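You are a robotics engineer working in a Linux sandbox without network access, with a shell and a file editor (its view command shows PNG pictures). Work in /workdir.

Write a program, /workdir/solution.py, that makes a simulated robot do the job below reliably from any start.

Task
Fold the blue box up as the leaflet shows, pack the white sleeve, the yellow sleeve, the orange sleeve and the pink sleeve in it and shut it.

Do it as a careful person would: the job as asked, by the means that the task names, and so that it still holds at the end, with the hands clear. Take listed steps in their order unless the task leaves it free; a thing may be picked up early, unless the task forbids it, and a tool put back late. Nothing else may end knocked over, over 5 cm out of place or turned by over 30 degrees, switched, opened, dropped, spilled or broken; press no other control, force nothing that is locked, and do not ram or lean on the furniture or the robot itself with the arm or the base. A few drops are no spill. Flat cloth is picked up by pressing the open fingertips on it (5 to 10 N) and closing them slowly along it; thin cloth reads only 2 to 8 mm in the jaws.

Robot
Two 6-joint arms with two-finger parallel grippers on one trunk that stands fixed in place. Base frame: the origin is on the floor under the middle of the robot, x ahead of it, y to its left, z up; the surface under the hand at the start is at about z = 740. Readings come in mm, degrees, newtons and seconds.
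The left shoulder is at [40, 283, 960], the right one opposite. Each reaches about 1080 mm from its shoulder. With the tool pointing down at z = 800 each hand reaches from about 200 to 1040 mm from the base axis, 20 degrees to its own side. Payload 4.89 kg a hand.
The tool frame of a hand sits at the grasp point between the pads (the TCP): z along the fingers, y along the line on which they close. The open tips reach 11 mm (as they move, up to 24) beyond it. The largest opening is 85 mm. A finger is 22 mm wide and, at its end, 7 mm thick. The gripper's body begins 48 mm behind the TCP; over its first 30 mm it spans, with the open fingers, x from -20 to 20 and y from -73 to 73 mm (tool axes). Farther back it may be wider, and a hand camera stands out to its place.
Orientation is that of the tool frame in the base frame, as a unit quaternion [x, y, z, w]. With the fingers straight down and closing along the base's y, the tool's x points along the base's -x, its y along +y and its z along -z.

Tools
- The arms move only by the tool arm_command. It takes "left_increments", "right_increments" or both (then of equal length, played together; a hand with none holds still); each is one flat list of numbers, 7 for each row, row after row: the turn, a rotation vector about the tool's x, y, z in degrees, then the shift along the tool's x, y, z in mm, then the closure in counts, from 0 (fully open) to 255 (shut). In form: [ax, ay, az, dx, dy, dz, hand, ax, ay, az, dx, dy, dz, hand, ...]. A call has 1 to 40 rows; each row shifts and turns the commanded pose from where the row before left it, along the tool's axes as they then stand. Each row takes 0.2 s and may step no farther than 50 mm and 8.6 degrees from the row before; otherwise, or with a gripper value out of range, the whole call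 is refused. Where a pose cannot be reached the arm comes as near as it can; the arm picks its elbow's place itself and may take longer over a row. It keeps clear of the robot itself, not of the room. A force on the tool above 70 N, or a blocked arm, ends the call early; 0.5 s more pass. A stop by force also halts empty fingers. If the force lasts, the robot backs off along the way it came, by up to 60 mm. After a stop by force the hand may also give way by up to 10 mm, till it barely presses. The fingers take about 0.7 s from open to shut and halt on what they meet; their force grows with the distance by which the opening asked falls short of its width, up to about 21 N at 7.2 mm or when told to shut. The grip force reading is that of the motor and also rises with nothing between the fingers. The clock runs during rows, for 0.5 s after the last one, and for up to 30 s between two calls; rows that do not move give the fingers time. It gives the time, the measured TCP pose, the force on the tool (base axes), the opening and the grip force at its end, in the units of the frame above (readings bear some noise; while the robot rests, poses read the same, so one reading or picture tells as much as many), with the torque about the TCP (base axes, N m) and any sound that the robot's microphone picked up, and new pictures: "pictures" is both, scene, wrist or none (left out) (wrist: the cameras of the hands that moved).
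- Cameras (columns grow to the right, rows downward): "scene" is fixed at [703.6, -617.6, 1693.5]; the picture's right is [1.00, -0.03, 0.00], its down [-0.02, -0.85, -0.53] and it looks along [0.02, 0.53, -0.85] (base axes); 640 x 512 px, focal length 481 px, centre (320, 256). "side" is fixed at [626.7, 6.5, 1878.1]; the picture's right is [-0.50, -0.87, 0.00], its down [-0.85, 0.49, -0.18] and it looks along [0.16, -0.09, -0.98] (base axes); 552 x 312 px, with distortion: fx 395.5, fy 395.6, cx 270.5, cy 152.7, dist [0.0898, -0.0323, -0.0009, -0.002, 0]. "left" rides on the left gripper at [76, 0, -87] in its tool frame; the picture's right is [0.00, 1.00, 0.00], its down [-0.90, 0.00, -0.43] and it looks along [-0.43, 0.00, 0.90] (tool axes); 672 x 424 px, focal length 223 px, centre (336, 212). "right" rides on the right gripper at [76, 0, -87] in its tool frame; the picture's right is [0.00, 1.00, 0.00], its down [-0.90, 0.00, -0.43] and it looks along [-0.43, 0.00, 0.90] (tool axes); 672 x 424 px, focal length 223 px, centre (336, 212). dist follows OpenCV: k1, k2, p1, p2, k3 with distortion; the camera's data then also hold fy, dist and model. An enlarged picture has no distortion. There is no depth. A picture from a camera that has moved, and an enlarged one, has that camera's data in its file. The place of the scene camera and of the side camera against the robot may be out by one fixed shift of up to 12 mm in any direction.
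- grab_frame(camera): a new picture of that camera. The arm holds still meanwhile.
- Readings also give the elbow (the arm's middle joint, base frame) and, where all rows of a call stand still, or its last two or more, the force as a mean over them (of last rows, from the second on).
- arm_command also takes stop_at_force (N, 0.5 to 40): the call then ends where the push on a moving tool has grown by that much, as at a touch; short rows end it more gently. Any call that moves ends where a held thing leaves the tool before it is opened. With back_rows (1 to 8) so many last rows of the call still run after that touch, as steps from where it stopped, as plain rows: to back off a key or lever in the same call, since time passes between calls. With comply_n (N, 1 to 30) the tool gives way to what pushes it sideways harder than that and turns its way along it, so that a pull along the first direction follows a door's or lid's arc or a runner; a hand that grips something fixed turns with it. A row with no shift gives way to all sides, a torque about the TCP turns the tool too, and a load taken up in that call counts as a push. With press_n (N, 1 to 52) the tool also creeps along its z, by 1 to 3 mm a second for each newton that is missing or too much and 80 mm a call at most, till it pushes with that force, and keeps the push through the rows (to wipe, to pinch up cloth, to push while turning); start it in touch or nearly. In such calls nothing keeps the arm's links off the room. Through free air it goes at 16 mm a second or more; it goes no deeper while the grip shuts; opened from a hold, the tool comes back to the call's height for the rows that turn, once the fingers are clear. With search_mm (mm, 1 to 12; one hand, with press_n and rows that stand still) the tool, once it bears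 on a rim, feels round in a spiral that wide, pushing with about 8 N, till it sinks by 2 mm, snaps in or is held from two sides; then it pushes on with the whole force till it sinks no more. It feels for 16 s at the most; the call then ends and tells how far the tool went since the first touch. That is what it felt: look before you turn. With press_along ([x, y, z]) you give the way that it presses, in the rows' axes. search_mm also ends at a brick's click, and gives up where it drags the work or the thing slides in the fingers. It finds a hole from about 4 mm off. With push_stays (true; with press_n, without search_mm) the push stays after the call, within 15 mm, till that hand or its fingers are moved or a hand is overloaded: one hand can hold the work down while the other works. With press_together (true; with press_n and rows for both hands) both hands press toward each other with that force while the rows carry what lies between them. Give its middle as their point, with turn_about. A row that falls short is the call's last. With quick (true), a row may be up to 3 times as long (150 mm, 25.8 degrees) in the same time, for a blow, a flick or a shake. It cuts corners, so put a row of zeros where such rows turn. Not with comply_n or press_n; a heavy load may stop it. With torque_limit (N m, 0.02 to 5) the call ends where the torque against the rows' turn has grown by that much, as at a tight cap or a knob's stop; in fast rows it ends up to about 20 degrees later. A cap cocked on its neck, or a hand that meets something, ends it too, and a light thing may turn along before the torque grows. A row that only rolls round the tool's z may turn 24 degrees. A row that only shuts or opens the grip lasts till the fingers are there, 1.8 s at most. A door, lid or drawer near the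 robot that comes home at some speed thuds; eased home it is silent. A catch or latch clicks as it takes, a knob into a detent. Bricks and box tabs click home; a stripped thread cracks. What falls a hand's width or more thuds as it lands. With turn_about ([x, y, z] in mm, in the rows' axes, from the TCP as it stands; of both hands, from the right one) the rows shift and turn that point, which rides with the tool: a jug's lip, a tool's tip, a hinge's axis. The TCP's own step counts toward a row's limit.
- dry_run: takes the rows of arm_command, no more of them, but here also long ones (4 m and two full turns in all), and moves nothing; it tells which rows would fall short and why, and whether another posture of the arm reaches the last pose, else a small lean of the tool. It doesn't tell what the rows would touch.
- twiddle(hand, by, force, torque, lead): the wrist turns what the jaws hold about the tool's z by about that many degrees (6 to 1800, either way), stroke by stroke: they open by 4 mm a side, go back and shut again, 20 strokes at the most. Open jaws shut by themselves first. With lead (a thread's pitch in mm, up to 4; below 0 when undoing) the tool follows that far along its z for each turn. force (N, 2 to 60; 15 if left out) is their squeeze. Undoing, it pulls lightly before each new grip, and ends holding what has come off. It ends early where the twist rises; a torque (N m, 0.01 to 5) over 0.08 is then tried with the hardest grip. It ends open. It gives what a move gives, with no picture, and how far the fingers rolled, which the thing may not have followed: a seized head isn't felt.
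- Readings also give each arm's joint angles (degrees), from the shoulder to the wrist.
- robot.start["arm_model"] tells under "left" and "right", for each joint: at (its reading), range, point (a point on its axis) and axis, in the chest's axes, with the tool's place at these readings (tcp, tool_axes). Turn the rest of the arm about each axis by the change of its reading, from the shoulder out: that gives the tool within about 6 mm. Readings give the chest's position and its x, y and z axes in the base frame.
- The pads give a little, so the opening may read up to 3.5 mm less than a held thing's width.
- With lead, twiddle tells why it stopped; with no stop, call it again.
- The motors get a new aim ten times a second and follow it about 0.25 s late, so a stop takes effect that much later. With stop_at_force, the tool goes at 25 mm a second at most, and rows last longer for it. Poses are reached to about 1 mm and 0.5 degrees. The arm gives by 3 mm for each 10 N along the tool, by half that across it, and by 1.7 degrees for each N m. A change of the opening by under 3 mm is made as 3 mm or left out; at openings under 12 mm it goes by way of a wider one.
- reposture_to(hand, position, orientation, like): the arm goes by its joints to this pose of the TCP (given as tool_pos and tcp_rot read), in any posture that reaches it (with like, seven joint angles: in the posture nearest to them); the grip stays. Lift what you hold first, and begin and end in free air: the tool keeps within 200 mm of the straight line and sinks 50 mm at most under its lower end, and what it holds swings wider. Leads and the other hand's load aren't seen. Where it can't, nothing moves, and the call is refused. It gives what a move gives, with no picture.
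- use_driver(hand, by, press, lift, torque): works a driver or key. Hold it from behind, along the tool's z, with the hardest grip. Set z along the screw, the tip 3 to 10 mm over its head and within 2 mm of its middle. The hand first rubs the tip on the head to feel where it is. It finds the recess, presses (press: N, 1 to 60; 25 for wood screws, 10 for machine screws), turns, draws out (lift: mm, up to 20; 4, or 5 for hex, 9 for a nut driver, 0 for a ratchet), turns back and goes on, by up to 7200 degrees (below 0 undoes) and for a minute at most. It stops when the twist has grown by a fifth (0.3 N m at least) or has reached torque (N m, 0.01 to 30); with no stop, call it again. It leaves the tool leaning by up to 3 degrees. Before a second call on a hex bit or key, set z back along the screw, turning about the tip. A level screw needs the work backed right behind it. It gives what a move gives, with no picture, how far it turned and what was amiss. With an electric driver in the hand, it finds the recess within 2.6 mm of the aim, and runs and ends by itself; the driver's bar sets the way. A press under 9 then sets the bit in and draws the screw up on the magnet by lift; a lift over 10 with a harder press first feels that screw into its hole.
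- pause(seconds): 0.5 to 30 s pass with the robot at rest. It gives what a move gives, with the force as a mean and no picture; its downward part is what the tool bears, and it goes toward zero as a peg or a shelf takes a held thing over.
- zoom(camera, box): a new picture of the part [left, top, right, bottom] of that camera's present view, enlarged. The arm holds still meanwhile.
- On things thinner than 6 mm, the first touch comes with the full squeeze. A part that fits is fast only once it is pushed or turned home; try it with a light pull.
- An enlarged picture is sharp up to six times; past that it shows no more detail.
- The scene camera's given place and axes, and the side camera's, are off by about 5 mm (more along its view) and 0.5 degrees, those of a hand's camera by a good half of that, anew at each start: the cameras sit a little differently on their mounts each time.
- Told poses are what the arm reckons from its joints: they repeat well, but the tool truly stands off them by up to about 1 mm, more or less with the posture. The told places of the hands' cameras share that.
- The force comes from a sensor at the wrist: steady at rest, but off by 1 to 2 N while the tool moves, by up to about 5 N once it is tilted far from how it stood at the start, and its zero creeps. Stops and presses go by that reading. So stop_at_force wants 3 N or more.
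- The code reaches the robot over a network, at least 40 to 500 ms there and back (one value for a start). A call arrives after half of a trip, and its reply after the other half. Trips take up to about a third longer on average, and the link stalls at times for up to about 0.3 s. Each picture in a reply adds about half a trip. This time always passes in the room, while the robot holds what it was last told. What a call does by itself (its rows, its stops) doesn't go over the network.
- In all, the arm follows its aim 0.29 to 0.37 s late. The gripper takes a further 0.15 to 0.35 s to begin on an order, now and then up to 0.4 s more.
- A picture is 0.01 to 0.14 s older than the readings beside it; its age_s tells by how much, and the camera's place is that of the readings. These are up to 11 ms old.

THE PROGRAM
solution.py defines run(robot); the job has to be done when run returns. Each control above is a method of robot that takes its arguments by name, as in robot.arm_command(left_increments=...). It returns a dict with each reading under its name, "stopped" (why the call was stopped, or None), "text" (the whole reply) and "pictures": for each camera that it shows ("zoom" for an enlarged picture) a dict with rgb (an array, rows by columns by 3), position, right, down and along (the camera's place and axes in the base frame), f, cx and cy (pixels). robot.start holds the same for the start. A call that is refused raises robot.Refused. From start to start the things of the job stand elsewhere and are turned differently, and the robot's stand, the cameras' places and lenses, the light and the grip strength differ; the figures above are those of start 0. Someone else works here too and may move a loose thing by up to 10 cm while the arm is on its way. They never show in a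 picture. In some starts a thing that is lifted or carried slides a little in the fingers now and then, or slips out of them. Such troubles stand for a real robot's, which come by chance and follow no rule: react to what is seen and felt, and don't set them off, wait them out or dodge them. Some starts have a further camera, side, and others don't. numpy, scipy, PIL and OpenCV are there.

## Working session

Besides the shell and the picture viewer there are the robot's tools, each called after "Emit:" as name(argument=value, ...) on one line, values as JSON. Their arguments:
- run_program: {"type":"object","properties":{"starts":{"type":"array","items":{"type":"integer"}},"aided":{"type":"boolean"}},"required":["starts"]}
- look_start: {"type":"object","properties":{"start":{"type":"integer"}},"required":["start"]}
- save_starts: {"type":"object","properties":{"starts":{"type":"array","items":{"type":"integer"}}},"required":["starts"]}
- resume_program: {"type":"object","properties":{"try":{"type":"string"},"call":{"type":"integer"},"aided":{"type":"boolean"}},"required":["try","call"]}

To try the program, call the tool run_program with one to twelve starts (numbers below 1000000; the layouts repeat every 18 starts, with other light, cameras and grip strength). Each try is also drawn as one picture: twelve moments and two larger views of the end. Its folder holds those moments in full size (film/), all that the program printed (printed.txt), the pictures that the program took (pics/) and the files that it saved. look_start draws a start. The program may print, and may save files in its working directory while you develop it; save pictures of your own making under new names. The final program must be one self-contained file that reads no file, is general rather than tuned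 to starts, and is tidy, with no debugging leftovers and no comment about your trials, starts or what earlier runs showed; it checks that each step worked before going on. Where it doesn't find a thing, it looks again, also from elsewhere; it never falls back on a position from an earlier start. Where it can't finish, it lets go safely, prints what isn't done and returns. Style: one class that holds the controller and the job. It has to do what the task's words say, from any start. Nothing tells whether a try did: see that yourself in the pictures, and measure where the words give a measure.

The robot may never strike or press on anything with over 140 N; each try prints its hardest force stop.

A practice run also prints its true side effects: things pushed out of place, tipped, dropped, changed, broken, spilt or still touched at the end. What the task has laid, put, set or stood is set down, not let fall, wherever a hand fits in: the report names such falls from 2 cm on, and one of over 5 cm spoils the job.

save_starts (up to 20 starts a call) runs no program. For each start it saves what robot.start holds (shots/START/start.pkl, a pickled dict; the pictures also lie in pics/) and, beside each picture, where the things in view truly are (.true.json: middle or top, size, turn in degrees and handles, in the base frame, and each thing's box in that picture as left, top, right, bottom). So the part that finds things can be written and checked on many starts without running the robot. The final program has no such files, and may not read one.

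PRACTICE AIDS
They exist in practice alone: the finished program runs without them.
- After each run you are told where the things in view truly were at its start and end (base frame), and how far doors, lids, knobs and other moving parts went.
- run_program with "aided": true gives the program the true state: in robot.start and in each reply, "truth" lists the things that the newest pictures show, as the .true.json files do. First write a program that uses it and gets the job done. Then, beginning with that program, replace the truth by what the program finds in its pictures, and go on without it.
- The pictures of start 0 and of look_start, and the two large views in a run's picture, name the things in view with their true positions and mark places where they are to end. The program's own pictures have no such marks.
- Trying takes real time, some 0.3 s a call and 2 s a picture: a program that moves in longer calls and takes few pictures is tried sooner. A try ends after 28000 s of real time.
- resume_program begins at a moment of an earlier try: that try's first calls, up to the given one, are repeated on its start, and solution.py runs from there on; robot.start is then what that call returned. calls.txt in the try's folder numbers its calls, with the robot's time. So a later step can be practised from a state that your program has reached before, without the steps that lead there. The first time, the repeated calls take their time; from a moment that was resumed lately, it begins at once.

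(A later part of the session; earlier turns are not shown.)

```bash
cd /workdir && wc -l src/* dev/aid.py && cat src/a_geo.py
```

```text
  184 src/a_geo.py
  343 src/b_vis.py
  758 src/c_job.py
    4 src/mk.sh
  131 dev/aid.py
 1420 total
"""Fold a mailer box from its flat blank, pack four sleeves in it and shut it.

Lengths are in mm, angles in degrees. All places are given in the bench frame or the box frame.
The bench frame lies on the table top, with u to the robot's right, v ahead and z up. The box
frame lies under the middle of the box's floor, with v toward the lid. The box is worked with
its front toward the robot, so one sign names both a side of the box and the hand that serves it.
"""
import re
from types import SimpleNamespace

import cv2
import numpy as np
from scipy.optimize import least_squares, linear_sum_assignment
from scipy.spatial.transform import Rotation

LEFT, RIGHT = -1, 1
HANDS = {LEFT: "left", RIGHT: "right"}
UP = np.array([0.0, 0.0, 1.0])
NEAR = (0, -1, 0)


# ------------------------------------------------------------------ poses

def vec(*values):
    return np.array(values, float)


def unit(v):
    return np.asarray(v, float) / np.linalg.norm(v)


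def frame(axes=np.eye(3), origin=(0, 0, 0)):
    pose = np.eye(4)
    pose[:3, :3], pose[:3, 3] = axes, origin
    return pose


def rotation(rotvec):
    return Rotation.from_rotvec(np.radians(rotvec)).as_matrix()


def rotvec(axes):
    return np.degrees(Rotation.from_matrix(axes).as_rotvec())


def planar(u, v, yaw, z=0):
    return frame(rotation((0, 0, yaw)), (u, v, z))


def yaw_of(pose):
    return np.degrees(np.arctan2(pose[1, 0], pose[0, 0]))


def apply(pose, points):
    return np.asarray(points, float) @ pose[:3, :3].T + pose[:3, 3]


def moved(pose, u=0, v=0, z=0):
    return frame(pose[:3, :3], pose[:3, 3] + (u, v, z))


def between(a, b, share):
    turn = rotation(share * rotvec(a[:3, :3].T @ b[:3, :3]))
    return frame(a[:3, :3] @ turn, a[:3, 3] + share * (b[:3, 3] - a[:3, 3]))


def apart(a, b):
    """Distance and angle between two poses."""
    return np.linalg.norm(a[:3, 3] - b[:3, 3]), np.linalg.norm(rotvec(a[:3, :3].T @ b[:3, :3]))


def span(first, last, step=7):
    return np.linspace(first, last, int(np.ceil(abs(last - first) / step)) + 1)


BENCH = planar(0, 0, -90, 740)


# ------------------------------------------------------------------ the gripper

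FULL_OPENING = 85.2


def aim(fingers, camera):
    """Tool axes with the fingers along one direction and the camera toward another."""
    z = unit(fingers)
    x = unit(camera - z * (z @ camera))
    return np.column_stack([x, np.cross(z, x), z])


def lean(du=0, dv=0, camera=NEAR):
    """Tool axes pointing down, with the wrist leaning toward (du, dv)."""
    return aim((-du, -dv, -1), camera)


def reach(opening):
    """How far the fingertips stand beyond the TCP."""
    return np.sqrt(57.5 ** 2 - (opening / 2 - 5.7) ** 2) - 33


def tips_at(point, axes, opening=0):
    return frame(axes, point - axes[:, 2] * reach(opening))


def vantage(eye, target):
    """The tool pose whose camera stands at eye and sees the target clear of the fingers."""
    sight = unit(vec(*target) - eye)
    ahead = unit(sight * (1, 1, 0))
    tilt = np.arccos(-sight[2]) - np.radians(12)
    axes = aim(ahead * np.sin(tilt) - UP * np.cos(tilt), -ahead)
    return frame(axes, eye - axes @ (76, 0, -87))


# ------------------------------------------------------------------ the box and the sleeves

CARD = 1.5
SLEEVE = vec(132, 44, 44)


def blank():
    """Each panel's parent, a point on its crease, its way out from there, and its outline."""
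    def strip(u, v0, v1):
        return [(-u, v0), (u, v0), (u, v1), (-u, v1)]

    flap = [(101, 294.9), (101, 330), (98, 341), (90, 349), (79, 352)]
    notch = [(15, -140.5), (10, -132), (0, -128.5), (-10, -132), (-15, -140.5)]
    ear = [(111, 81), (182, 81), (185, 84), (185, 123), (160, 135.5), (111, 139.5)]
    wing = [(105, 291), (159, 272), (159, 208), (147, 182), (133, 160), (120, 147), (105, 142)]
    panels = {
        "floor": (None, None, None, strip(113.2, -78.3, 78.3)),
        "front": ("floor", (0, -78.3), (0, -1),
                  [(-111, -78.3), (111, -78.3), (111, -140.5), *notch, (-111, -140.5)]),
        "back": ("floor", (0, 78.3), (0, 1), strip(111, 78.3, 140.5)),
        "lid": ("back", (0, 140.5), (0, 1), strip(105, 140.5, 294.9)),
        "flap": ("lid", (0, 294.9), (0, 1), flap + [(-u, v) for u, v in flap[::-1]]),
    }
    for side in HANDS:
        for name, parent, crease, outline in (
                ("front ear", "front", 111, [(u, -v) for u, v in ear]),
                ("back ear", "back", 111, ear),
                ("outer", "floor", 113.2, [(113.2, -78.5), (175.2, -78.5), (175.2, 78.5), (113.2, 78.5)]),
                ("top", ("outer", side), 175.2, [(175.2, -78), (180.1, -78), (180.1, 78), (175.2, 78)]),
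                ("inner", ("top", side), 180.1, [(180.1, -76), (240.5, -73.5), (240.5, 73.5), (180.1, 76)]),
                ("wing", "lid", 105, wing)):
            panels[name, side] = (parent, (side * crease, 0), (side, 0), [(side * u, v) for u, v in outline])
    return panels


PANELS = blank()


def fold(angles):
    """Where each panel of the flat blank gets to, in the box frame, with its creases so bent."""
    poses = {}
    for name, (parent, crease, way, _) in PANELS.items():
        if parent is None:
            poses[name] = frame(origin=(0, 0, CARD / 2))
        else:
            axes = rotation(angles.get(name, 0) * vec(way[1], -way[0], 0))
            poses[name] = poses[parent] @ frame(axes, vec(*crease, 0) - axes @ vec(*crease, 0))
    return poses


def poke(panel, spot, angles, axes, depth=0, gap=0, face=-1):
    """The pose in which shut fingers touch a spot of a panel's outer (-1) or inner (1) face.

    With depth, the tips go on past the spot, so that the panel rides on the fingers' flank.
    """
    pose = fold(angles)[panel]
    point, normal, wrist = apply(pose, (*spot, 0)), face * pose[:3, 2], -axes[:, 2]
    if depth:
        point = point - depth * unit(wrist - normal * max(0, wrist @ normal))
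    half_width = 11 * abs(axes[:, 0] @ normal) + 7 * abs(axes[:, 1] @ normal)
    return tips_at(point + normal * (CARD / 2 + gap + half_width), axes)


def outline(panel):
    return np.array([(u, v, 0) for u, v in PANELS[panel][3]], float)


def rectangle(pose, length, width):
    return apply(pose, np.array([(-1, -1, 0), (1, -1, 0), (1, 1, 0), (-1, 1, 0)]) * (length / 2, width / 2, 0))
```

```bash
cd /workdir && sed -n 1,420p src/c_job.py
```

```text
# ------------------------------------------------------------------ the job

OVERHANG = 40
PACKING_PLACE = planar(0, 620, 0)
WORK_ZONE = np.array([(-345, -200, 0), (345, -200, 0), (335, 40, 0), (305, 150, 0), (220, 180, 0), (220, 370, 0),
                      (-220, 370, 0), (-220, 180, 0), (-305, 150, 0), (-335, 40, 0)], float)
SLOTS = {"white": -66, "yellow": -6, "orange": 53, "pink": 67.5}
SURVEY = [((200, 570, 380), (200, 650, 0)), ((300, 690, 420), (80, 690, 0)), ((500, 700, 430), (410, 700, 0))]
WORLD = np.eye(4)


class BoxPacker:
    def __init__(self, robot):
        self.robot = robot
        self.reply = self.pose = None
        self.settled = True
        self.read(robot.start)
        self.aimed = dict(self.pose)
        self.opening = {side: self.width(side) for side in HANDS}
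        self.mount = {side: np.eye(4) for side in HANDS}
        self.colours = {}
        self.box = WORLD
        self.angles = {}
        self.edge = self.table = None
        self.sleeves = {}
        self.packed = {}
        self.holder = None
        self.carrier = None

    # -------------------------------------------------------------- the arms

    def read(self, reply):
        self.reply = reply
        self.pose = {
            side: np.linalg.inv(BENCH) @ frame(Rotation.from_quat(reply[hand + "_tcp_rot"]).as_matrix(),
                                               reply[hand + "_tool_pos"])
            for side, hand in HANDS.items()}

    def width(self, side):
        return self.reply[HANDS[side] + "_grip_width"]

    def support(self, side):
        """The force that pushes a tool upward."""
        return self.reply[HANDS[side] + "_contact_force"][2]

    def here(self, side, base=None):
        return np.linalg.inv(self.box if base is None else base) @ self.aimed[side]

    def move(self, paths, opening=None, base=None, step=30, turn=7, wait=0, **options):
        """Takes the hands together along their paths; false if a touch ended that early.

        A path is a list of poses or of (pose, opening), in the box frame unless base says otherwise.
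        """
        base = self.box if base is None else base
        goals = {}
        for side, path in paths.items():
            width = self.opening[side] if opening is None else opening
            path = [p if isinstance(p, tuple) else (p, width) for p in (path if isinstance(path, list) else [path])]
            goals[side] = [(base @ pose, width) for pose, width in path]
        rows, last = [], self.aimed
        for i in range(max(map(len, goals.values()))):
            goal = {side: path[min(i, len(path) - 1)] for side, path in goals.items()}
            gaps = np.array([apart(last[side], goal[side][0]) for side in goal])
            count = max(1, int(np.ceil((gaps / (step, turn)).max() - 1e-6)))
            rows += [{side: (between(last[side], pose, k / count), width) for side, (pose, width) in goal.items()}
                     for k in range(1, count + 1)]
            last = {side: pose for side, (pose, _) in goal.items()}
        return self.play(rows + rows[-1:] * wait, options)

    def play(self, rows, options):
        while rows:
            batch, increments = rows[:40], {}
            for side in batch[0]:
                numbers = []
                for pose, width in (row[side] for row in batch):
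                    change = np.linalg.inv(self.aimed[side]) @ pose
                    closure = np.clip(round(255 * (1 - width / FULL_OPENING)), 0, 255)
                    numbers += [*rotvec(change[:3, :3]), *change[:3, 3], closure]
                    self.aimed[side], self.opening[side] = pose, width
                increments[HANDS[side] + "_increments"] = [float(n) for n in numbers]
            self.read(self.robot.arm_command(**increments, **options))
            self.settled = False
            stopped, text = self.reply["stopped"], self.reply["text"]
            if stopped or "out of reach" in text:
                self.aimed.update({side: self.pose[side] for side in batch[0]})
            if not stopped:
                rows = rows[40:]
            elif "left the tool" in stopped and self.carrier is None:
                row = re.search(r"row (\d+)", text)
                rest = rows[max(0, int(row.group(1)) - 1) if row else 0:]
                return self.move({side: [row[side] for row in rest] for side in batch[0]},
                                 base=WORLD, step=45, turn=8, **options)
            elif "stop_at_force" in options and "as much as was asked" in text:
                return False
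            else:
                raise RuntimeError("a move was stopped: " + stopped)
        return True

    def go(self, side, path, opening=None, **options):
        return self.move({side: path}, opening, **options)

    def both(self, path, opening=None, **options):
        return self.move({side: path(side) for side in HANDS}, opening, **options)

    def grip(self, side, opening, wait=3):
        self.go(side, self.here(side), opening, wait=wait)

    def fly(self, goals, opening=None, height=150, base=None):
        """Takes the hands up to a height, across, and down to their goals."""
        paths = {}
        for side, goal in goals.items():
            start = self.here(side, base)
            start, end = (moved(pose, z=max(0, height - pose[2, 3])) for pose in (start, goal))
            middle = between(start, end, 0.5)
            if apart(start, end)[1] > 110:
                middle[:3, :3] = lean()
            paths[side] = [start, middle, end, goal]
        self.move(paths, opening, base, step=45, turn=8.3)

    def press(self, goals, opening, depth=10, height=110):
        """Sets the fingertips on card that lies on the table, and leans on it."""
        self.fly({side: moved(goal, z=70) for side, goal in goals.items()}, opening, height)
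        if not self.move({side: moved(goal, z=7) for side, goal in goals.items()}, step=10, stop_at_force=6):
            raise RuntimeError("something is in the way of the fingers")
        for extra in (0, 4):
            self.move({side: moved(goal, z=-depth - extra) for side, goal in goals.items()}, step=4)
            if all(self.support(side) > 0.7 * depth for side in goals):
                return
        raise RuntimeError("the fingers do not feel the card")

    def hold(self, side, u, v, axes, opening, depth=10, height=110):
        low_corner = 11 * abs(axes[2, 0]) + 7 * abs(axes[2, 1])
        self.press({side: tips_at((u, v, CARD + low_corner), axes, opening)}, opening, depth, height)
        self.holder = side

    def hold_floor(self, side):
        """Has this hand hold the box's floor down, and the other one free."""
        if self.holder != side:
            self.let_go()
            self.fly({-side: self.near_view(-side)}, 0)
            self.hold(side, 45 * side, 5, lean(), 50, height=160)

    def let_go(self, rise=130):
        if self.holder:
            start = self.here(self.holder)
            self.go(self.holder, [moved(start, z=14), moved(start, z=rise)])
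            self.holder = None

    def withdraw(self):
        """Opens the hands a little and backs them out along their fingers, then up and aside."""
        self.holder = self.carrier = None
        for side in HANDS:
            self.aimed[side] = self.pose[side]
            self.grip(side, min(FULL_OPENING, self.width(side) + 8))
            start = self.here(side, WORLD)
            if start[2, 3] < 300:
                self.go(side, start @ frame(origin=(0, 0, -70)), base=WORLD)
        self.fly({side: self.high_view(side) for side in HANDS}, 0, 200)

    # -------------------------------------------------------------- looking

    @staticmethod
    def near_view(side, v=-10):
        return vantage(vec(270 * side, v, 300), (95 * side, v, 0))

    @staticmethod
    def high_view(side):
        return vantage(vec(340 * side, -100, 450), (0, 40, 50))

    def picture(self, side):
        return self.robot.grab_frame(camera=HANDS[side])["pictures"][HANDS[side]]

    def shoot(self, side):
        """A picture from a hand that rests in free air."""
        if not self.settled:
            self.read(self.robot.pause(seconds=0.5))
            self.settled = True
        shift, turn = apart(self.aimed[side], self.pose[side])
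        if shift > 1.2 or turn > 0.6:
            self.aimed[side] = self.pose[side]
        view = make_view(side, self.picture(side), self.mount[side])
        if side in self.colours:
            mark_card(view, *self.colours[side])
        return view

    def sweep(self, stations):
        """Pictures of the bench from both hands, at each (eye, target) of the right hand."""
        views = []
        for eye, target in stations:
            self.fly({side: vantage(vec(*eye) * (side, 1, 1), vec(*target) * (side, 1, 1)) for side in HANDS},
                     0, 300, WORLD)
            views += [self.shoot(side) for side in HANDS]
        return views

    def survey(self):
        """Finds the blank, the table and the sleeves, and sets the cameras right by the blank."""
        views = self.sweep(SURVEY)
        for side in HANDS:
            self.colours[side] = learn_colours([view for view in views if view.hand == side])
        for view in views:
            mark_card(view, *self.colours[view.hand])
        rough = search_box(views, planar(0, 660, 0), {}, 240, 180)
        box, _, mounts, share = fit_box(views, rough, {}, {}, calibrate=True)
        if share < 0.75:
            raise RuntimeError("the blank was not found")
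        self.box = box
        for view in views:
            view.pose = view.pose @ mounts[view.hand]
        self.mount = {side: self.mount[side] @ mounts[side] for side in HANDS}
        self.edge, left, right = find_table(views)
        self.table = np.array([(left, self.edge), (right, self.edge + 520)])
        self.name_sleeves(views)

    def on_table(self, points, margin):
        return ((points[..., :2] > self.table[0] + margin) & (points[..., :2] < self.table[1] - margin)).all(axis=-1)

    def name_sleeves(self, views):
        names = [name for name in SLOTS if name not in self.packed]
        found = find_sleeves(views, self.on_table(MAP, 5), len(names))
        if len(found) < len(names):
            raise RuntimeError("a sleeve was not found")
        unlike = [[np.linalg.norm(np.clip(f[1], -0.6, 0.7) - TINTS[name]) for f in found] for name in names]
        self.sleeves = {names[i]: found[k][0] for i, k in zip(*linear_sum_assignment(unlike))}

    def look(self, eyes, scans=None, height=150):
        """Measures the box from these tool poses; scans gives the creases in doubt and their ranges."""
        self.fly(eyes, 0, height)
        if self.locate([self.shoot(side) for side in eyes], scans or {}):
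            return
        self.let_go()
        self.fly({side: self.high_view(side) for side in HANDS}, 0, 200)
        if not self.locate([self.shoot(side) for side in HANDS], scans or {}):
            raise RuntimeError("the box was not found")

    def locate(self, views, scans):
        locked = any(self.angles.get(("inner", side), 0) > 80 for side in HANDS)
        for extent in (0, 150):
            box, angles = self.box, dict(self.angles)
            if extent:
                box = search_box(views, box, angles, extent, 50)
            for name, (low, high) in scans.items():
                values = span(low, high, 4)
                cover = np.array([overlap(views, box, {**angles, name: value}) for value in values])
                likely = values[cover >= cover.max() - 40]
                angles[name] = likely[np.argmin(np.abs(likely - angles.get(name, 0)))]
            leeway = {name: 6 if name in scans or angles.get(name, 0) > 0 else 1.5 for name in list(PANELS)[1:]}
            leeway.update({"front": 1.5, "back": 1.5} if locked else {}, lid=6)
            leeway.update({(name, side): 1 for side in HANDS for name in ("outer", "top", "inner")
                           if angles.get(("inner", side), 0) > 80})
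            box, angles, _, share = fit_box(views, box, angles, leeway)
            if share > 0.6:
                self.box, self.angles = box, angles
                return True
        return False

    def expect(self, name, low, high=180):
        if not low <= self.angles[name] <= high:
            raise RuntimeError(f"the crease {name} stands at {self.angles[name]:.0f} degrees")

    # -------------------------------------------------------------- carrying sleeves

    def refind(self, name, views):
        """Finds a sleeve again near where it lay, else anywhere; gives how far it has moved."""
        old = self.sleeves[name]
        others = [pose for other, pose in self.sleeves.items() if other != name]
        region = self.on_table(MAP, 5) & (np.linalg.norm(MAP - old[:3, 3], axis=-1) < 140)
        found = [f[0] for f in find_sleeves(views, region, 3)
                 if all(apart(f[0], other)[0] > 30 for other in others)
                 and np.linalg.norm(np.clip(f[1], -0.6, 0.7) - TINTS[name]) < 0.65]
        if found:
            self.sleeves[name] = found[0]
            return apart(old, found[0])[0]
        self.name_sleeves(self.sweep([((330, 560, 400), (330, 640, 0)), ((500, 700, 430), (410, 700, 0))]))
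        return np.inf

    @staticmethod
    def grip_on(sleeve, tips):
        """The tool pose that grips a lying sleeve with the fingertips at this height."""
        along = sleeve[:3, 0] * (1, 1, 0)
        along *= np.sign(along @ (0.15 * np.sign(sleeve[0, 3]), -1, 0))
        return tips_at((*sleeve[:2, 3], tips), lean(camera=along), SLEEVE[1])

    def pick(self, name, tips):
        """Grips a sleeve and lifts it a little; gives the hand."""
        for _ in range(4):
            side = LEFT if self.sleeves[name][0, 3] < 0 else RIGHT
            self.fly({side: moved(self.grip_on(self.sleeves[name], tips), z=100)}, 72, 150, WORLD)
            if self.refind(name, [self.shoot(side)]) < 25:
                break
        else:
            raise RuntimeError(f"the {name} sleeve was not found")
        grip = self.grip_on(self.sleeves[name], tips)
        self.go(side, moved(grip, z=60 - tips), base=WORLD)
        if not self.go(side, grip, base=WORLD, step=10, stop_at_force=5):
            raise RuntimeError(f"the fingers met something beside the {name} sleeve")
        self.grip(side, 36)
        if abs(self.width(side) - SLEEVE[1]) > 4:
            raise RuntimeError(f"the {name} sleeve is not in the fingers")
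        self.carrier = side
        return side

    def slide_in_grip(self, side, tips):
        """How far the held sleeve has slid toward the camera, and down."""
        if abs(self.width(side) - SLEEVE[1]) > 4:
            raise RuntimeError("the sleeve has slipped out of the fingers")
        views = [self.shoot(side)]
        nominal = self.pose[side] @ frame(np.diag([1.0, -1, -1]), (0, 0, reach(SLEEVE[1]) + tips - SLEEVE[2] / 2))
        pose, _ = climb(edge_score(views, nominal, 5, True), nominal, [((30, 2), (16, 2), (12, 3))], (0, 2, 4))
        pose, clarity = climb(edge_score(views, pose, 2, True), pose, [((3, 0.5), (3, 0.5), (3, 1))], (0, 2, 4))
        along, _, up = apply(np.linalg.inv(nominal), pose[:3, 3])
        return along, -up

    def set_down(self, side, goal, opening, base=None):
        """Lowers the held sleeve till it stands, and opens the fingers."""
        if not self.go(side, goal, base=base, step=4, stop_at_force=4):
            if self.here(side, base)[2, 3] > goal[2, 3] + 16:
                raise RuntimeError("the sleeve met something on its way down")
        self.carrier = None
        self.grip(side, opening, wait=2)

    def clear_the_way(self):
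        """Sets aside those sleeves that lie where the blank and the hands have to go."""
        goal = planar(0, self.edge + OVERHANG, 0)
        sweep = [apply(between(self.box, goal, share), outline(name))
                 for share in np.linspace(0, 1, 25) for name in PANELS]
        needed = distance_map(sweep + [apply(goal, WORK_ZONE)])
        for _ in range(8):
            in_the_way = [name for name, pose in self.sleeves.items() if room(needed, pose[None])[0] < 14]
            if not in_the_way:
                return
            self.set_aside(max(in_the_way, key=lambda name: abs(self.sleeves[name][0, 3])), needed)
        raise RuntimeError("a sleeve is still in the way")

    def set_aside(self, name, needed):
        tips = 14
        side = self.pick(name, tips)
        start = self.sleeves[name]
        others = distance_map([rectangle(pose, *SLEEVE[:2]) for other, pose in self.sleeves.items() if other != name])
        border = cv2.distanceTransform(self.on_table(MAP, 0).astype(np.uint8), cv2.DIST_L2, 5) * CELL

        def score(poses):
            slack = np.min([room(needed, poses) - 24, room(others, poses) - 40, room(border, poses) - 20], axis=0)
            stretch = np.linalg.norm(poses[:, :2, 3] - (283 * side, 40), axis=1)
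            return (np.minimum(slack, 12) - np.maximum(stretch - 820, 0)
                    - 0.03 * np.linalg.norm(poses[:, :3, 3] - start[:3, 3], axis=1))

        spot, _ = climb(score, planar(420 * side, self.edge + 260, 90, SLEEVE[2] / 2), [((220, 8), (200, 8), (60, 30))])
        if min(room(others, spot[None])[0], room(border, spot[None])[0]) < 10:
            self.grip(side, 72)
            raise RuntimeError(f"there is no room to set the {name} sleeve aside")
        goal = self.grip_on(spot, tips)
        path = np.array([between(self.grip_on(start, tips), goal, share) for share in np.linspace(0, 1, 15)])
        lift = 22 if room(others, path).min() > 20 else 66
        self.go(side, [moved(self.here(side, WORLD), z=lift), moved(goal, z=lift)], base=WORLD, step=20)
        _, sunk = self.slide_in_grip(side, tips)
        self.go(side, moved(goal, z=min(lift, sunk + 10)), base=WORLD, step=15)
        self.set_down(side, moved(goal, z=sunk - 1), 66, WORLD)
        self.sleeves[name] = spot
        self.go(side, moved(goal, z=100), base=WORLD)
        self.refind(name, [self.shoot(side)])

    # -------------------------------------------------------------- folding the tray

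    def bring_to_edge(self):
        """Slides the blank till its front hangs over the table's edge, where fingers get under it."""
        goal = planar(0, self.edge + OVERHANG, 0)
        for _ in range(6):
            square = np.linalg.inv(self.box) @ planar(*self.box[:2, 3], 0)
            self.look({side: square @ self.near_view(side, 70) for side in HANDS})
            if abs(self.box[1, 3] - goal[1, 3]) < 5 and abs(self.box[0, 3]) < 20 and abs(yaw_of(self.box)) < 2:
                return
            self.press({side: tips_at((145 * side, 30, CARD), lean(), 20) for side in HANDS}, 20)
            held = {side: self.here(side) for side in HANDS}
            self.both(lambda side: [between(self.box, goal, share) @ held[side] for share in np.linspace(0, 1, 7)],
                      base=WORLD, step=12, turn=3)
            self.box = goal
            self.both(lambda side: moved(held[side], z=25), step=10)
        raise RuntimeError("the blank does not slide to the table's edge")

    def start_back_crease(self):
        """Tips the floor up against the held back wall, which then stands off the table."""
        self.hold(LEFT, -60, 115, lean(-0.6, 0, (-1, 0, 0)), 0, depth=7, height=150)

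        def under_front(angle, out=0, slant=0.47):
            crease = vec(0, 78.3, CARD / 2)
            tipped = frame(rotation((-angle, 0, 0)), crease) @ frame(origin=-crease)
            return moved(tipped @ poke("front", (70, -140.5), {}, tipped[:3, :3].T @ lean(0, -slant), 20), v=-out)

        self.fly({RIGHT: moved(under_front(0, 25, 0.25), z=-6)}, 0)
        self.go(RIGHT, [moved(under_front(0), z=-6)] + [under_front(a) for a in span(0, 55, 3)])
        self.go(RIGHT, [under_front(a, max(0, 36 - a) * 1.3, np.interp(a, [14, 36], [0.3, 0.47]))
                        for a in span(55, 14, 3)] + [under_front(14, 45, 0.2)])
        self.go(LEFT, moved(self.here(LEFT), z=15), step=3)
        self.fly({RIGHT: self.near_view(RIGHT, 40)})
        self.hold(LEFT, -30, 5, lean(0, -0.2), 50, height=130)
        self.angles["back"] = 20
        self.look({RIGHT: self.near_view(RIGHT, 40)}, {"back": (0, 60)})
        self.expect("back", 12)

    def raise_back_wall(self):
        """Pushes the lid over by its wing, first with the floor held, then well past upright."""
        def under_wing(angle):
            axes = lean(min(1.2, 0.55 + angle * 0.012), 0.25, (-1, 0, 0))
            return poke("lid", (157, 215), {"back": angle}, axes, 20 + max(0, angle - 90) * 0.6)

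        if not self.holder:
            self.hold(LEFT, -30, 5, lean(0, -0.2), 50)
        self.fly({RIGHT: moved(under_wing(10), u=25)}, 0, 120)
        self.go(RIGHT, [under_wing(a) for a in (*span(10, 106, 6), *span(106, 32, 12))])
        self.let_go(80)
        self.hold(LEFT, -212, 20, lean(-0.5, 0, (-1, 0, 0)), FULL_OPENING, height=100)
        self.go(RIGHT, [under_wing(a) for a in span(32, 156, 6)], wait=10)
        self.go(RIGHT, [under_wing(a) for a in span(156, 64, 10)]
                + [moved(under_wing(64), u=60), moved(under_wing(64), u=70, v=-200, z=30)])
        self.let_go()
        self.angles.update(back=76, lid=8)
        self.look({side: self.near_view(side) for side in HANDS}, {"back": (10, 100)})
        self.expect("back", 62, 100)

    def raise_front_wall(self):
```

```bash
cd /workdir && sed -n 420,760p src/c_job.py
```

```text
    def raise_front_wall(self):
        def under_front(angle, slant=0.47):
            return poke("front", (85, -140.5), {"front": angle}, lean(0.3, -slant), 20 - max(0, angle - 60) * 0.07)

        self.hold_floor(LEFT)
        self.fly({RIGHT: moved(under_front(0, 0.25), v=-25, z=-6)}, 0, 110)
        self.go(RIGHT, [moved(under_front(0), z=-6)] + [under_front(a) for a in span(0, 148)], wait=10)
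        self.go(RIGHT, [under_front(a) for a in span(148, 65, 12)])
        self.angles["front"] = 80
        self.look({RIGHT: self.near_view(RIGHT)}, {"front": (0, 100)})
        self.expect("front", 62, 100)

    def fold_ears(self, side):
        """Bends both ears of one side far into the box, from where they spring back to square."""
        front, back = ("front ear", side), ("back ear", side)
        self.hold_floor(-side)
        self.look({side: self.near_view(side)})
        walls = {"front": self.angles["front"] + 2, "back": self.angles["back"]}

        def on_front_ear(angle):
            return poke(front, (165 * side, -108), {**walls, front: angle}, lean(0.3 * side, -0.1))

        def on_back_ear(angle):
            share = np.clip((angle - 30) / 100, 0, 1)
            axes = lean((0.9 - 0.6 * share) * side, 0.2 - 0.45 * share)
            return poke(back, (168 * side, 108), {**walls, back: angle}, axes)

        self.fly({side: on_front_ear(-14)}, 0, 105)
        self.go(side, [on_front_ear(a) for a in span(-14, 162, 10)], wait=5)
        behind = on_back_ear(-14)
        self.go(side, [on_front_ear(a) for a in span(162, 70, 15)]
                + [moved(behind, u=60 * side, v=-110), moved(behind, u=45 * side), behind])
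        self.go(side, [on_back_ear(a) for a in span(-14, 162, 10)], wait=5)
        self.go(side, [on_back_ear(a) for a in span(162, 70, 15)])
        self.angles.update({front: 85, back: 85})
        self.look({side: self.near_view(side)}, {front: (0, 90), back: (0, 90)})
        self.expect(front, 60)
        self.expect(back, 60)

    def raise_side_wall(self, side):
        """Lifts a side flap between the fingers, then pinches it and creases it along its top."""
        outer, top, gap = ("outer", side), ("top", side), 36
        self.hold_floor(-side)
        self.look({side: self.near_view(side)})
        v = (self.edge - 19 - apply(self.box, (240 * side, 0, 0))[1]) / self.box[1, 1]

        def lifting(angle):
            share, axes = max(angle, 0) / 50, lean(0.84 * side)
            end = vec((113.2 + 127.3 * np.cos(np.radians(angle))) * side, v * (1 - np.clip(2 * share - 0.8, 0, 1)),
                      127.3 * np.sin(np.radians(angle)))
            upward = vec(-0.766 * side, 0, 0.643)
            return tips_at(end + axes[:, 2] * (15 + 26 * share ** 2) + gap / 2 * upward, axes, gap)

        def astride(wall, bend, opening=CARD, out=0, aside=0):
            pose = fold({outer: wall, top: bend})[top]
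            return tips_at(apply(pose, ((176 + out) * side, 0, aside)), aim(-side * pose[:3, 0], NEAR), opening)

        self.fly({side: moved(lifting(-3), u=20 * side)}, gap, 60)
        self.go(side, [lifting(a) for a in span(-3, 50, 5)]
                + [astride(a, 0, gap, 24, gap / 2 - 2) for a in span(50, 90)[1:]]
                + [astride(90, 0, gap, 0, gap / 2 - 6)])
        self.go(side, astride(90, 0), 0, wait=4)
        if not 0.9 < self.width(side) < 4:
            raise RuntimeError("the side wall is not in the fingers")
        self.go(side, [astride(90 - 79 * s, 102 * s) for s in np.linspace(0, 1, 13)], wait=4)
        self.go(side, [astride(11 + 31 * s, 102 - 52 * s) for s in np.linspace(0, 1, 6)])
        self.go(side, astride(42, 50, gap), gap, wait=2)
        self.go(side, astride(42, 50, gap, 80))
        self.angles.update({outer: 41, top: 50})
        self.look({side: self.near_view(side)}, {outer: (0, 70), top: (0, 90)})
        self.expect(outer, 20)
        self.expect(top, 25)

    @staticmethod
    def claw(side, wall, bend):
        """Pose and opening with one finger behind the outer wall and one on the inner wall's far side."""
        inner = ("inner", side)
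        pose = fold({("outer", side): wall, ("top", side): min(bend, 90), inner: max(0, bend - 90)})[inner]
        u, _, z = apply(pose, (np.interp(bend, [110, 150], [220, 234]) * side, 0, -4.5)) * (side, 1, 1)
        tilt = np.radians(np.interp(bend, [80, 100, 140, 180], [40, 27, 10, 0]))
        opening = np.clip((115.5 + max(0, 88 - wall) * 0.9 - u) / np.cos(tilt) - 3.5, 0, 56)
        u, z = (u, z) + (opening / 2 + 3.5) * vec(np.cos(tilt), -np.sin(tilt))
        return tips_at((u * side, 0, z), lean(np.tan(tilt) * side), opening), opening

    def roll_side_wall(self, side):
        """Rolls the inner wall down over the ears and presses its tabs into the floor."""
        def stroke(stations, step=7):
            return [self.claw(side, *(vec(*a) + (vec(*b) - a) * share)) for a, b in zip(stations, stations[1:])
                    for share in np.linspace(0, 1, int(np.abs(vec(*b) - a).max() / step) + 2)[1:]]

        def over_wall(z, opening):
            return tips_at((111 * side, 0, z), lean(), opening), opening

        self.hold_floor(-side)
        start, opening = self.claw(side, 30, 40)
        self.fly({side: start}, opening, 140)
        self.go(side, stroke([(30, 40), (55, 60), (74, 68), (86, 70)]))
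        self.go(side, stroke([(86, 70), (86, 108)], 2), stop_at_force=6)
        self.go(side, stroke([(87, 100), (88, 130), (89, 150), (90, 160)]))
        self.go(side, self.claw(side, 90, 180)[0], 0, wait=5)
        doubled = 4 < self.width(side) < 9
        self.grip(side, 30, wait=2)
        self.go(side, [over_wall(80, 30), over_wall(80, 0), over_wall(72, 0), over_wall(68, 0)], step=15)
        self.go(side, over_wall(57, 0), step=3, wait=1)
        self.go(side, over_wall(85, 0))
        self.angles.update({(name, side): 90 for name in ("front ear", "back ear", "outer", "top", "inner")})
        self.angles.update(front=88, back=88)
        self.look({side: self.near_view(side)}, {("outer", side): (30, 90), ("inner", side): (0, 90)})
        self.expect(("outer", side), 82)
        self.expect(("inner", side), 75)
        if not doubled:
            raise RuntimeError("the inner wall did not close on the outer one")

    def move_tray(self):
        """Takes the tray by its side walls and slides it wholly onto the table."""
        def astride(side, z):
            return tips_at((111 * side, 0, z), lean())

        self.let_go()
        self.fly({side: astride(side, 80) for side in HANDS}, 30)
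        if not self.both(lambda side: astride(side, 35), step=10, stop_at_force=5):
            raise RuntimeError("the fingers met the tray's walls")
        self.both(lambda side: astride(side, 35), 0, wait=3)
        if not all(4 < self.width(side) < 9 for side in HANDS):
            raise RuntimeError("the tray's walls are not in the fingers")
        self.both(lambda side: [between(self.box, PACKING_PLACE, share) @ astride(side, 35)
                                for share in np.linspace(0, 1, 5)], base=WORLD, step=15, turn=3)
        self.box = PACKING_PLACE
        self.both(lambda side: astride(side, 35), 30, wait=2)
        self.look({side: self.high_view(side) for side in HANDS})
        shift, turn = apart(self.box, PACKING_PLACE)
        if shift > 25 or turn > 8:
            raise RuntimeError("the tray did not follow the hands")

    # -------------------------------------------------------------- packing

    def pack(self, name):
        """Lays a sleeve in its slot, clear of the side walls and the front, where wings and flap go."""
        last = len(self.packed) == len(SLOTS) - 1
        tips, slot = 26 if last else 20, SLOTS[name]
        side = self.pick(name, tips)

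        def carried(u, v, bottom):
            return tips_at((u, v, tips + bottom), lean(), SLEEVE[1])

        self.go(side, [moved(self.here(side), z=85), carried(290 * side, -15, 85)], step=25)
        if not self.locate([self.shoot(-side)], {}):
            raise RuntimeError("the box was not found")
        along, sunk = self.slide_in_grip(side, tips)
        self.go(side, [carried(250 * side, along - 5, 76 + sunk), carried(slot, along - 3, 76 + sunk)], step=25)
        along, sunk = self.slide_in_grip(side, tips)
        self.go(side, carried(slot, along - 1, 68 + sunk))
        if not self.go(side, carried(slot, along + 2, 25 + sunk), step=8, stop_at_force=5):
            raise RuntimeError(f"the {name} sleeve met something on its way down")
        self.set_down(side, carried(slot, along + 6, CARD + sunk - 1), 48)
        self.packed[name] = planar(slot, 6, 90, CARD + SLEEVE[2] / 2)
        del self.sleeves[name]
        self.go(side, carried(slot, 3, 55), step=15)
        self.go(side, vantage(vec(slot, -95, 250), (slot, -42, 0)), 72)
        self.check_packed([self.shoot(side)])
        self.fly({side: self.high_view(side)}, 0)

    def check_packed(self, views):
        for name, expected in self.packed.items():
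            pose, clarity = fit_sleeve(views, self.box @ expected, 9, top_only=True)
            if clarity < 0.3:
                raise RuntimeError(f"the {name} sleeve does not lie in its slot")
            self.packed[name] = np.linalg.inv(self.box) @ pose

    def close_up_sleeves(self):
        """Pushes the first three sleeves together, with the tray held by its left wall."""
        def finger(u, z):
            return tips_at((u, 6, z), lean())

        self.fly({LEFT: tips_at((-111, 0, 80), lean()), RIGHT: finger(91, 80)}, 26)
        self.grip(RIGHT, 0)
        if not self.move({LEFT: tips_at((-111, 0, 50), lean()), RIGHT: finger(91, 30)}, step=10, stop_at_force=5):
            raise RuntimeError("the fingers met something beside the sleeves")
        self.grip(LEFT, 0)
        self.go(RIGHT, [finger(75, 25), finger(44, 25)], step=6)
        self.move({RIGHT: [(finger(52, 25), 0), (finger(52, 70), 0)], LEFT: (self.here(LEFT), 26)}, step=15)
        self.go(LEFT, moved(self.here(LEFT), z=40))
        self.fly({LEFT: self.high_view(LEFT)}, 0)
        for name, u in zip(self.packed, (-78, -34, 10)):
            self.packed[name] = planar(u, 6, 90, CARD + SLEEVE[2] / 2)
        self.go(RIGHT, vantage(vec(10, -95, 250), (10, -42, 0)), 72)
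        self.check_packed([self.shoot(RIGHT)])
        self.fly({RIGHT: self.high_view(RIGHT)}, 0)

    # -------------------------------------------------------------- shutting

    def overview(self, scans=None, height=150):
        self.look({side: self.high_view(side) for side in HANDS}, scans, height)

    def lid_angles(self):
        """The lid's and back wall's bend, as that of a lid on an upright wall."""
        return {"back": 90, "lid": self.angles["lid"] + self.angles["back"] - 90}

    def bend_wing(self, side):
        wing = ("wing", side)
        self.overview()

        def astride(angle, opening=CARD, out=0):
            pose = fold({**self.lid_angles(), wing: angle})[wing]
            fingers = -pose[:3, :3] @ unit((0.6 * side, 1, 0))
            return tips_at(apply(pose, (130 * side, 250, 0)) - out * fingers, aim(fingers, side * pose[:3, 0]), opening)

        start = self.angles.get(wing, 0)
        self.fly({side: astride(start, 40, 50)}, 40, 250)
        self.go(side, astride(start))
        self.grip(side, 0)
        if not 0.9 < self.width(side) < 4:
            raise RuntimeError("the wing is not in the fingers")
        self.go(side, [astride(a) for a in span(start, 118)], wait=3)
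        self.go(side, [astride(a) for a in span(118, 62)])
        self.grip(side, 25, wait=2)
        self.go(side, [astride(62, 25, 50), astride(30, 25, 110)])
        self.angles[wing] = 61
        self.overview({wing: (0, 90)}, 300)
        self.expect(wing, 42)

    def bend_flap(self):
        """Hooks the flap far over with one hand while a finger of the other backs the lid."""
        lid = self.lid_angles()

        def claw(angle, up=0, gap=0):
            panels = fold({**lid, "flap": angle})
            _, v, z = apply(panels["flap"], (0, np.interp(angle, [0, 60], [335, 340]), -CARD / 2))
            crease = apply(panels["lid"], (0, 294.9, 0))[1]
            front = v + np.interp(angle, [0, 20, 70, 100], [10, 7, 6, 0]) + gap
            opening = max(crease + np.interp(angle, [90, 130], [12, 2]) - front, 20)
            return tips_at((5, front + opening / 2, z + up), lean(camera=(1, 0, 0)), opening), opening

        def backing(angle, gap=0):
            return poke("lid", (-10, np.interp(angle, [20, 45, 80], [280, 262, 205])), lid, lean(-0.7, -2.1), 0, gap, 1)

        self.fly({LEFT: backing(0, 90)}, 0)
        self.go(LEFT, backing(0), step=15)
        start, opening = claw(0, gap=20)
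        self.fly({RIGHT: start}, opening, 325)
        self.move({RIGHT: [claw(a) for a in span(0, 95, 5)], LEFT: [backing(a) for a in span(0, 95, 5)]})
        self.go(LEFT, [moved(backing(95, 50), z=-10), moved(backing(95, 110), u=-40)])
        self.go(RIGHT, [claw(a) for a in span(95, 146)], wait=3)
        self.go(RIGHT, [claw(a) for a in span(146, 75, 12)] + [claw(75, 50)])
        self.go(LEFT, moved(self.here(LEFT), u=-150))
        self.angles["flap"] = 81
        self.overview({"flap": (0, 100)}, 200)
        self.expect("flap", 62)

    @staticmethod
    def fork(side, raised, out=0, back=0):
        """The pose whose open fingers straddle a wing's crease, with the lid so far from shut."""
        pose = fold({"back": 90, "lid": 90 - raised})["lid"]
        along, normal, outward = pose[:3, 1], -pose[:3, 2], vec(side, 0, 0)
        corner = unit(normal + outward)
        tilt = np.radians(np.interp(raised, [25, 90], [65, 30]))
        axes = aim(-corner * np.sin(tilt) - along * np.cos(tilt), along * np.sin(tilt) - corner * np.cos(tilt))
        point = apply(pose, (105 * side, 255, 0)) + corner * (11 * np.cos(tilt) - 24)
        return tips_at(point + outward * (out - 2) + normal * back, axes, 50)

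    def shut(self):
        """Lowers the lid with its wings held in, guides the flap behind the front wall, and presses."""
        def on_lid(raised, gap=0):
            return poke("lid", (-55, 235), {"back": 90, "lid": 90 - raised}, lean(-0.45, 0.15), 0, gap)

        def on_flap(raised, bend, depth=42, gap=0):
            angles = {"back": 90, "lid": 90 - raised, "flap": bend}
            return poke("flap", (15, 294.9 + depth), angles, lean(0.35, -0.75, (1, 0, 0)), 0, gap)

        raised = 90 - self.lid_angles()["lid"]
        self.fly({side: moved(self.fork(side, raised, 90, 8), z=30) for side in HANDS}, 50)
        self.both(lambda side: self.fork(side, raised, 25, 8))
        self.both(lambda side: self.fork(side, raised, 0, 8), step=8)
        self.both(lambda side: [self.fork(side, r) for r in span(raised, 27, 5)])

        self.go(LEFT, [self.fork(LEFT, 27, 15, 15), self.fork(LEFT, 27, 20, 50)])
        self.go(LEFT, on_lid(29, 40), 0, wait=2)
        self.go(LEFT, on_lid(28), step=8)
        self.go(RIGHT, [self.fork(RIGHT, 27, 15, 15), self.fork(RIGHT, 27, 40, 70)])
        self.fly({RIGHT: on_flap(29, 70, gap=10)}, 0, 170)
        self.go(RIGHT, [on_flap(29, bend) for bend in span(70, 104)])
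        self.move({LEFT: [on_lid(r) for r in span(29, 17, 3)],
                   RIGHT: [on_flap(r, 104, np.interp(r, [17, 24], [32, 42])) for r in span(29, 17, 3)]})
        self.go(RIGHT, moved(self.here(RIGHT), 20, -40, 40))
        self.go(LEFT, [on_lid(r) for r in span(17, -2, 3)], wait=3)
        self.go(LEFT, on_lid(0, 40))
        self.angles.update({"lid": 90, "flap": 90, ("wing", LEFT): 90, ("wing", RIGHT): 90})
        self.overview({"lid": (20, 92), ("wing", LEFT): (40, 90), ("wing", RIGHT): (40, 90)})
        self.expect("lid", 84)

    # -------------------------------------------------------------- the whole

    def steps(self):
        return [
            ("find the blank and the sleeves", self.survey),
            ("set sleeves out of the way", self.clear_the_way),
            ("bring the blank to the table's edge", self.bring_to_edge),
            ("start the back crease", self.start_back_crease),
            ("raise the back wall", self.raise_back_wall),
            ("raise the front wall", self.raise_front_wall),
            ("fold the right ears in", self.fold_ears, RIGHT),
            ("fold the left ears in", self.fold_ears, LEFT),
            ("raise the left wall", self.raise_side_wall, LEFT),
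            ("roll the left wall in", self.roll_side_wall, LEFT),
            ("raise the right wall", self.raise_side_wall, RIGHT),
            ("roll the right wall in", self.roll_side_wall, RIGHT),
            ("move the tray back from the edge", self.move_tray),
            ("pack the white sleeve", self.pack, "white"),
            ("pack the yellow sleeve", self.pack, "yellow"),
            ("pack the orange sleeve", self.pack, "orange"),
            ("make room for the last sleeve", self.close_up_sleeves),
            ("pack the pink sleeve", self.pack, "pink"),
            ("bend the left wing", self.bend_wing, LEFT),
            ("bend the right wing", self.bend_wing, RIGHT),
            ("bend the flap", self.bend_flap),
            ("shut the box", self.shut),
        ]

    def attempt(self, title, action, *arguments):
        for _ in range(3):
            try:
                action(*arguments)
                return True
            except (RuntimeError, self.robot.Refused) as error:
                print(f"Could not {title}: {error}.")
                self.withdraw()
        return False

    def run(self):
        steps = self.steps()
        for index, step in enumerate(steps):
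            if not self.attempt(*step):
                print("Not done: " + "; ".join(step[0] for step in steps[index:]) + ".")
                return
        print("The box is folded, packed and shut.")


def run(robot):
    BoxPacker(robot).run()
```

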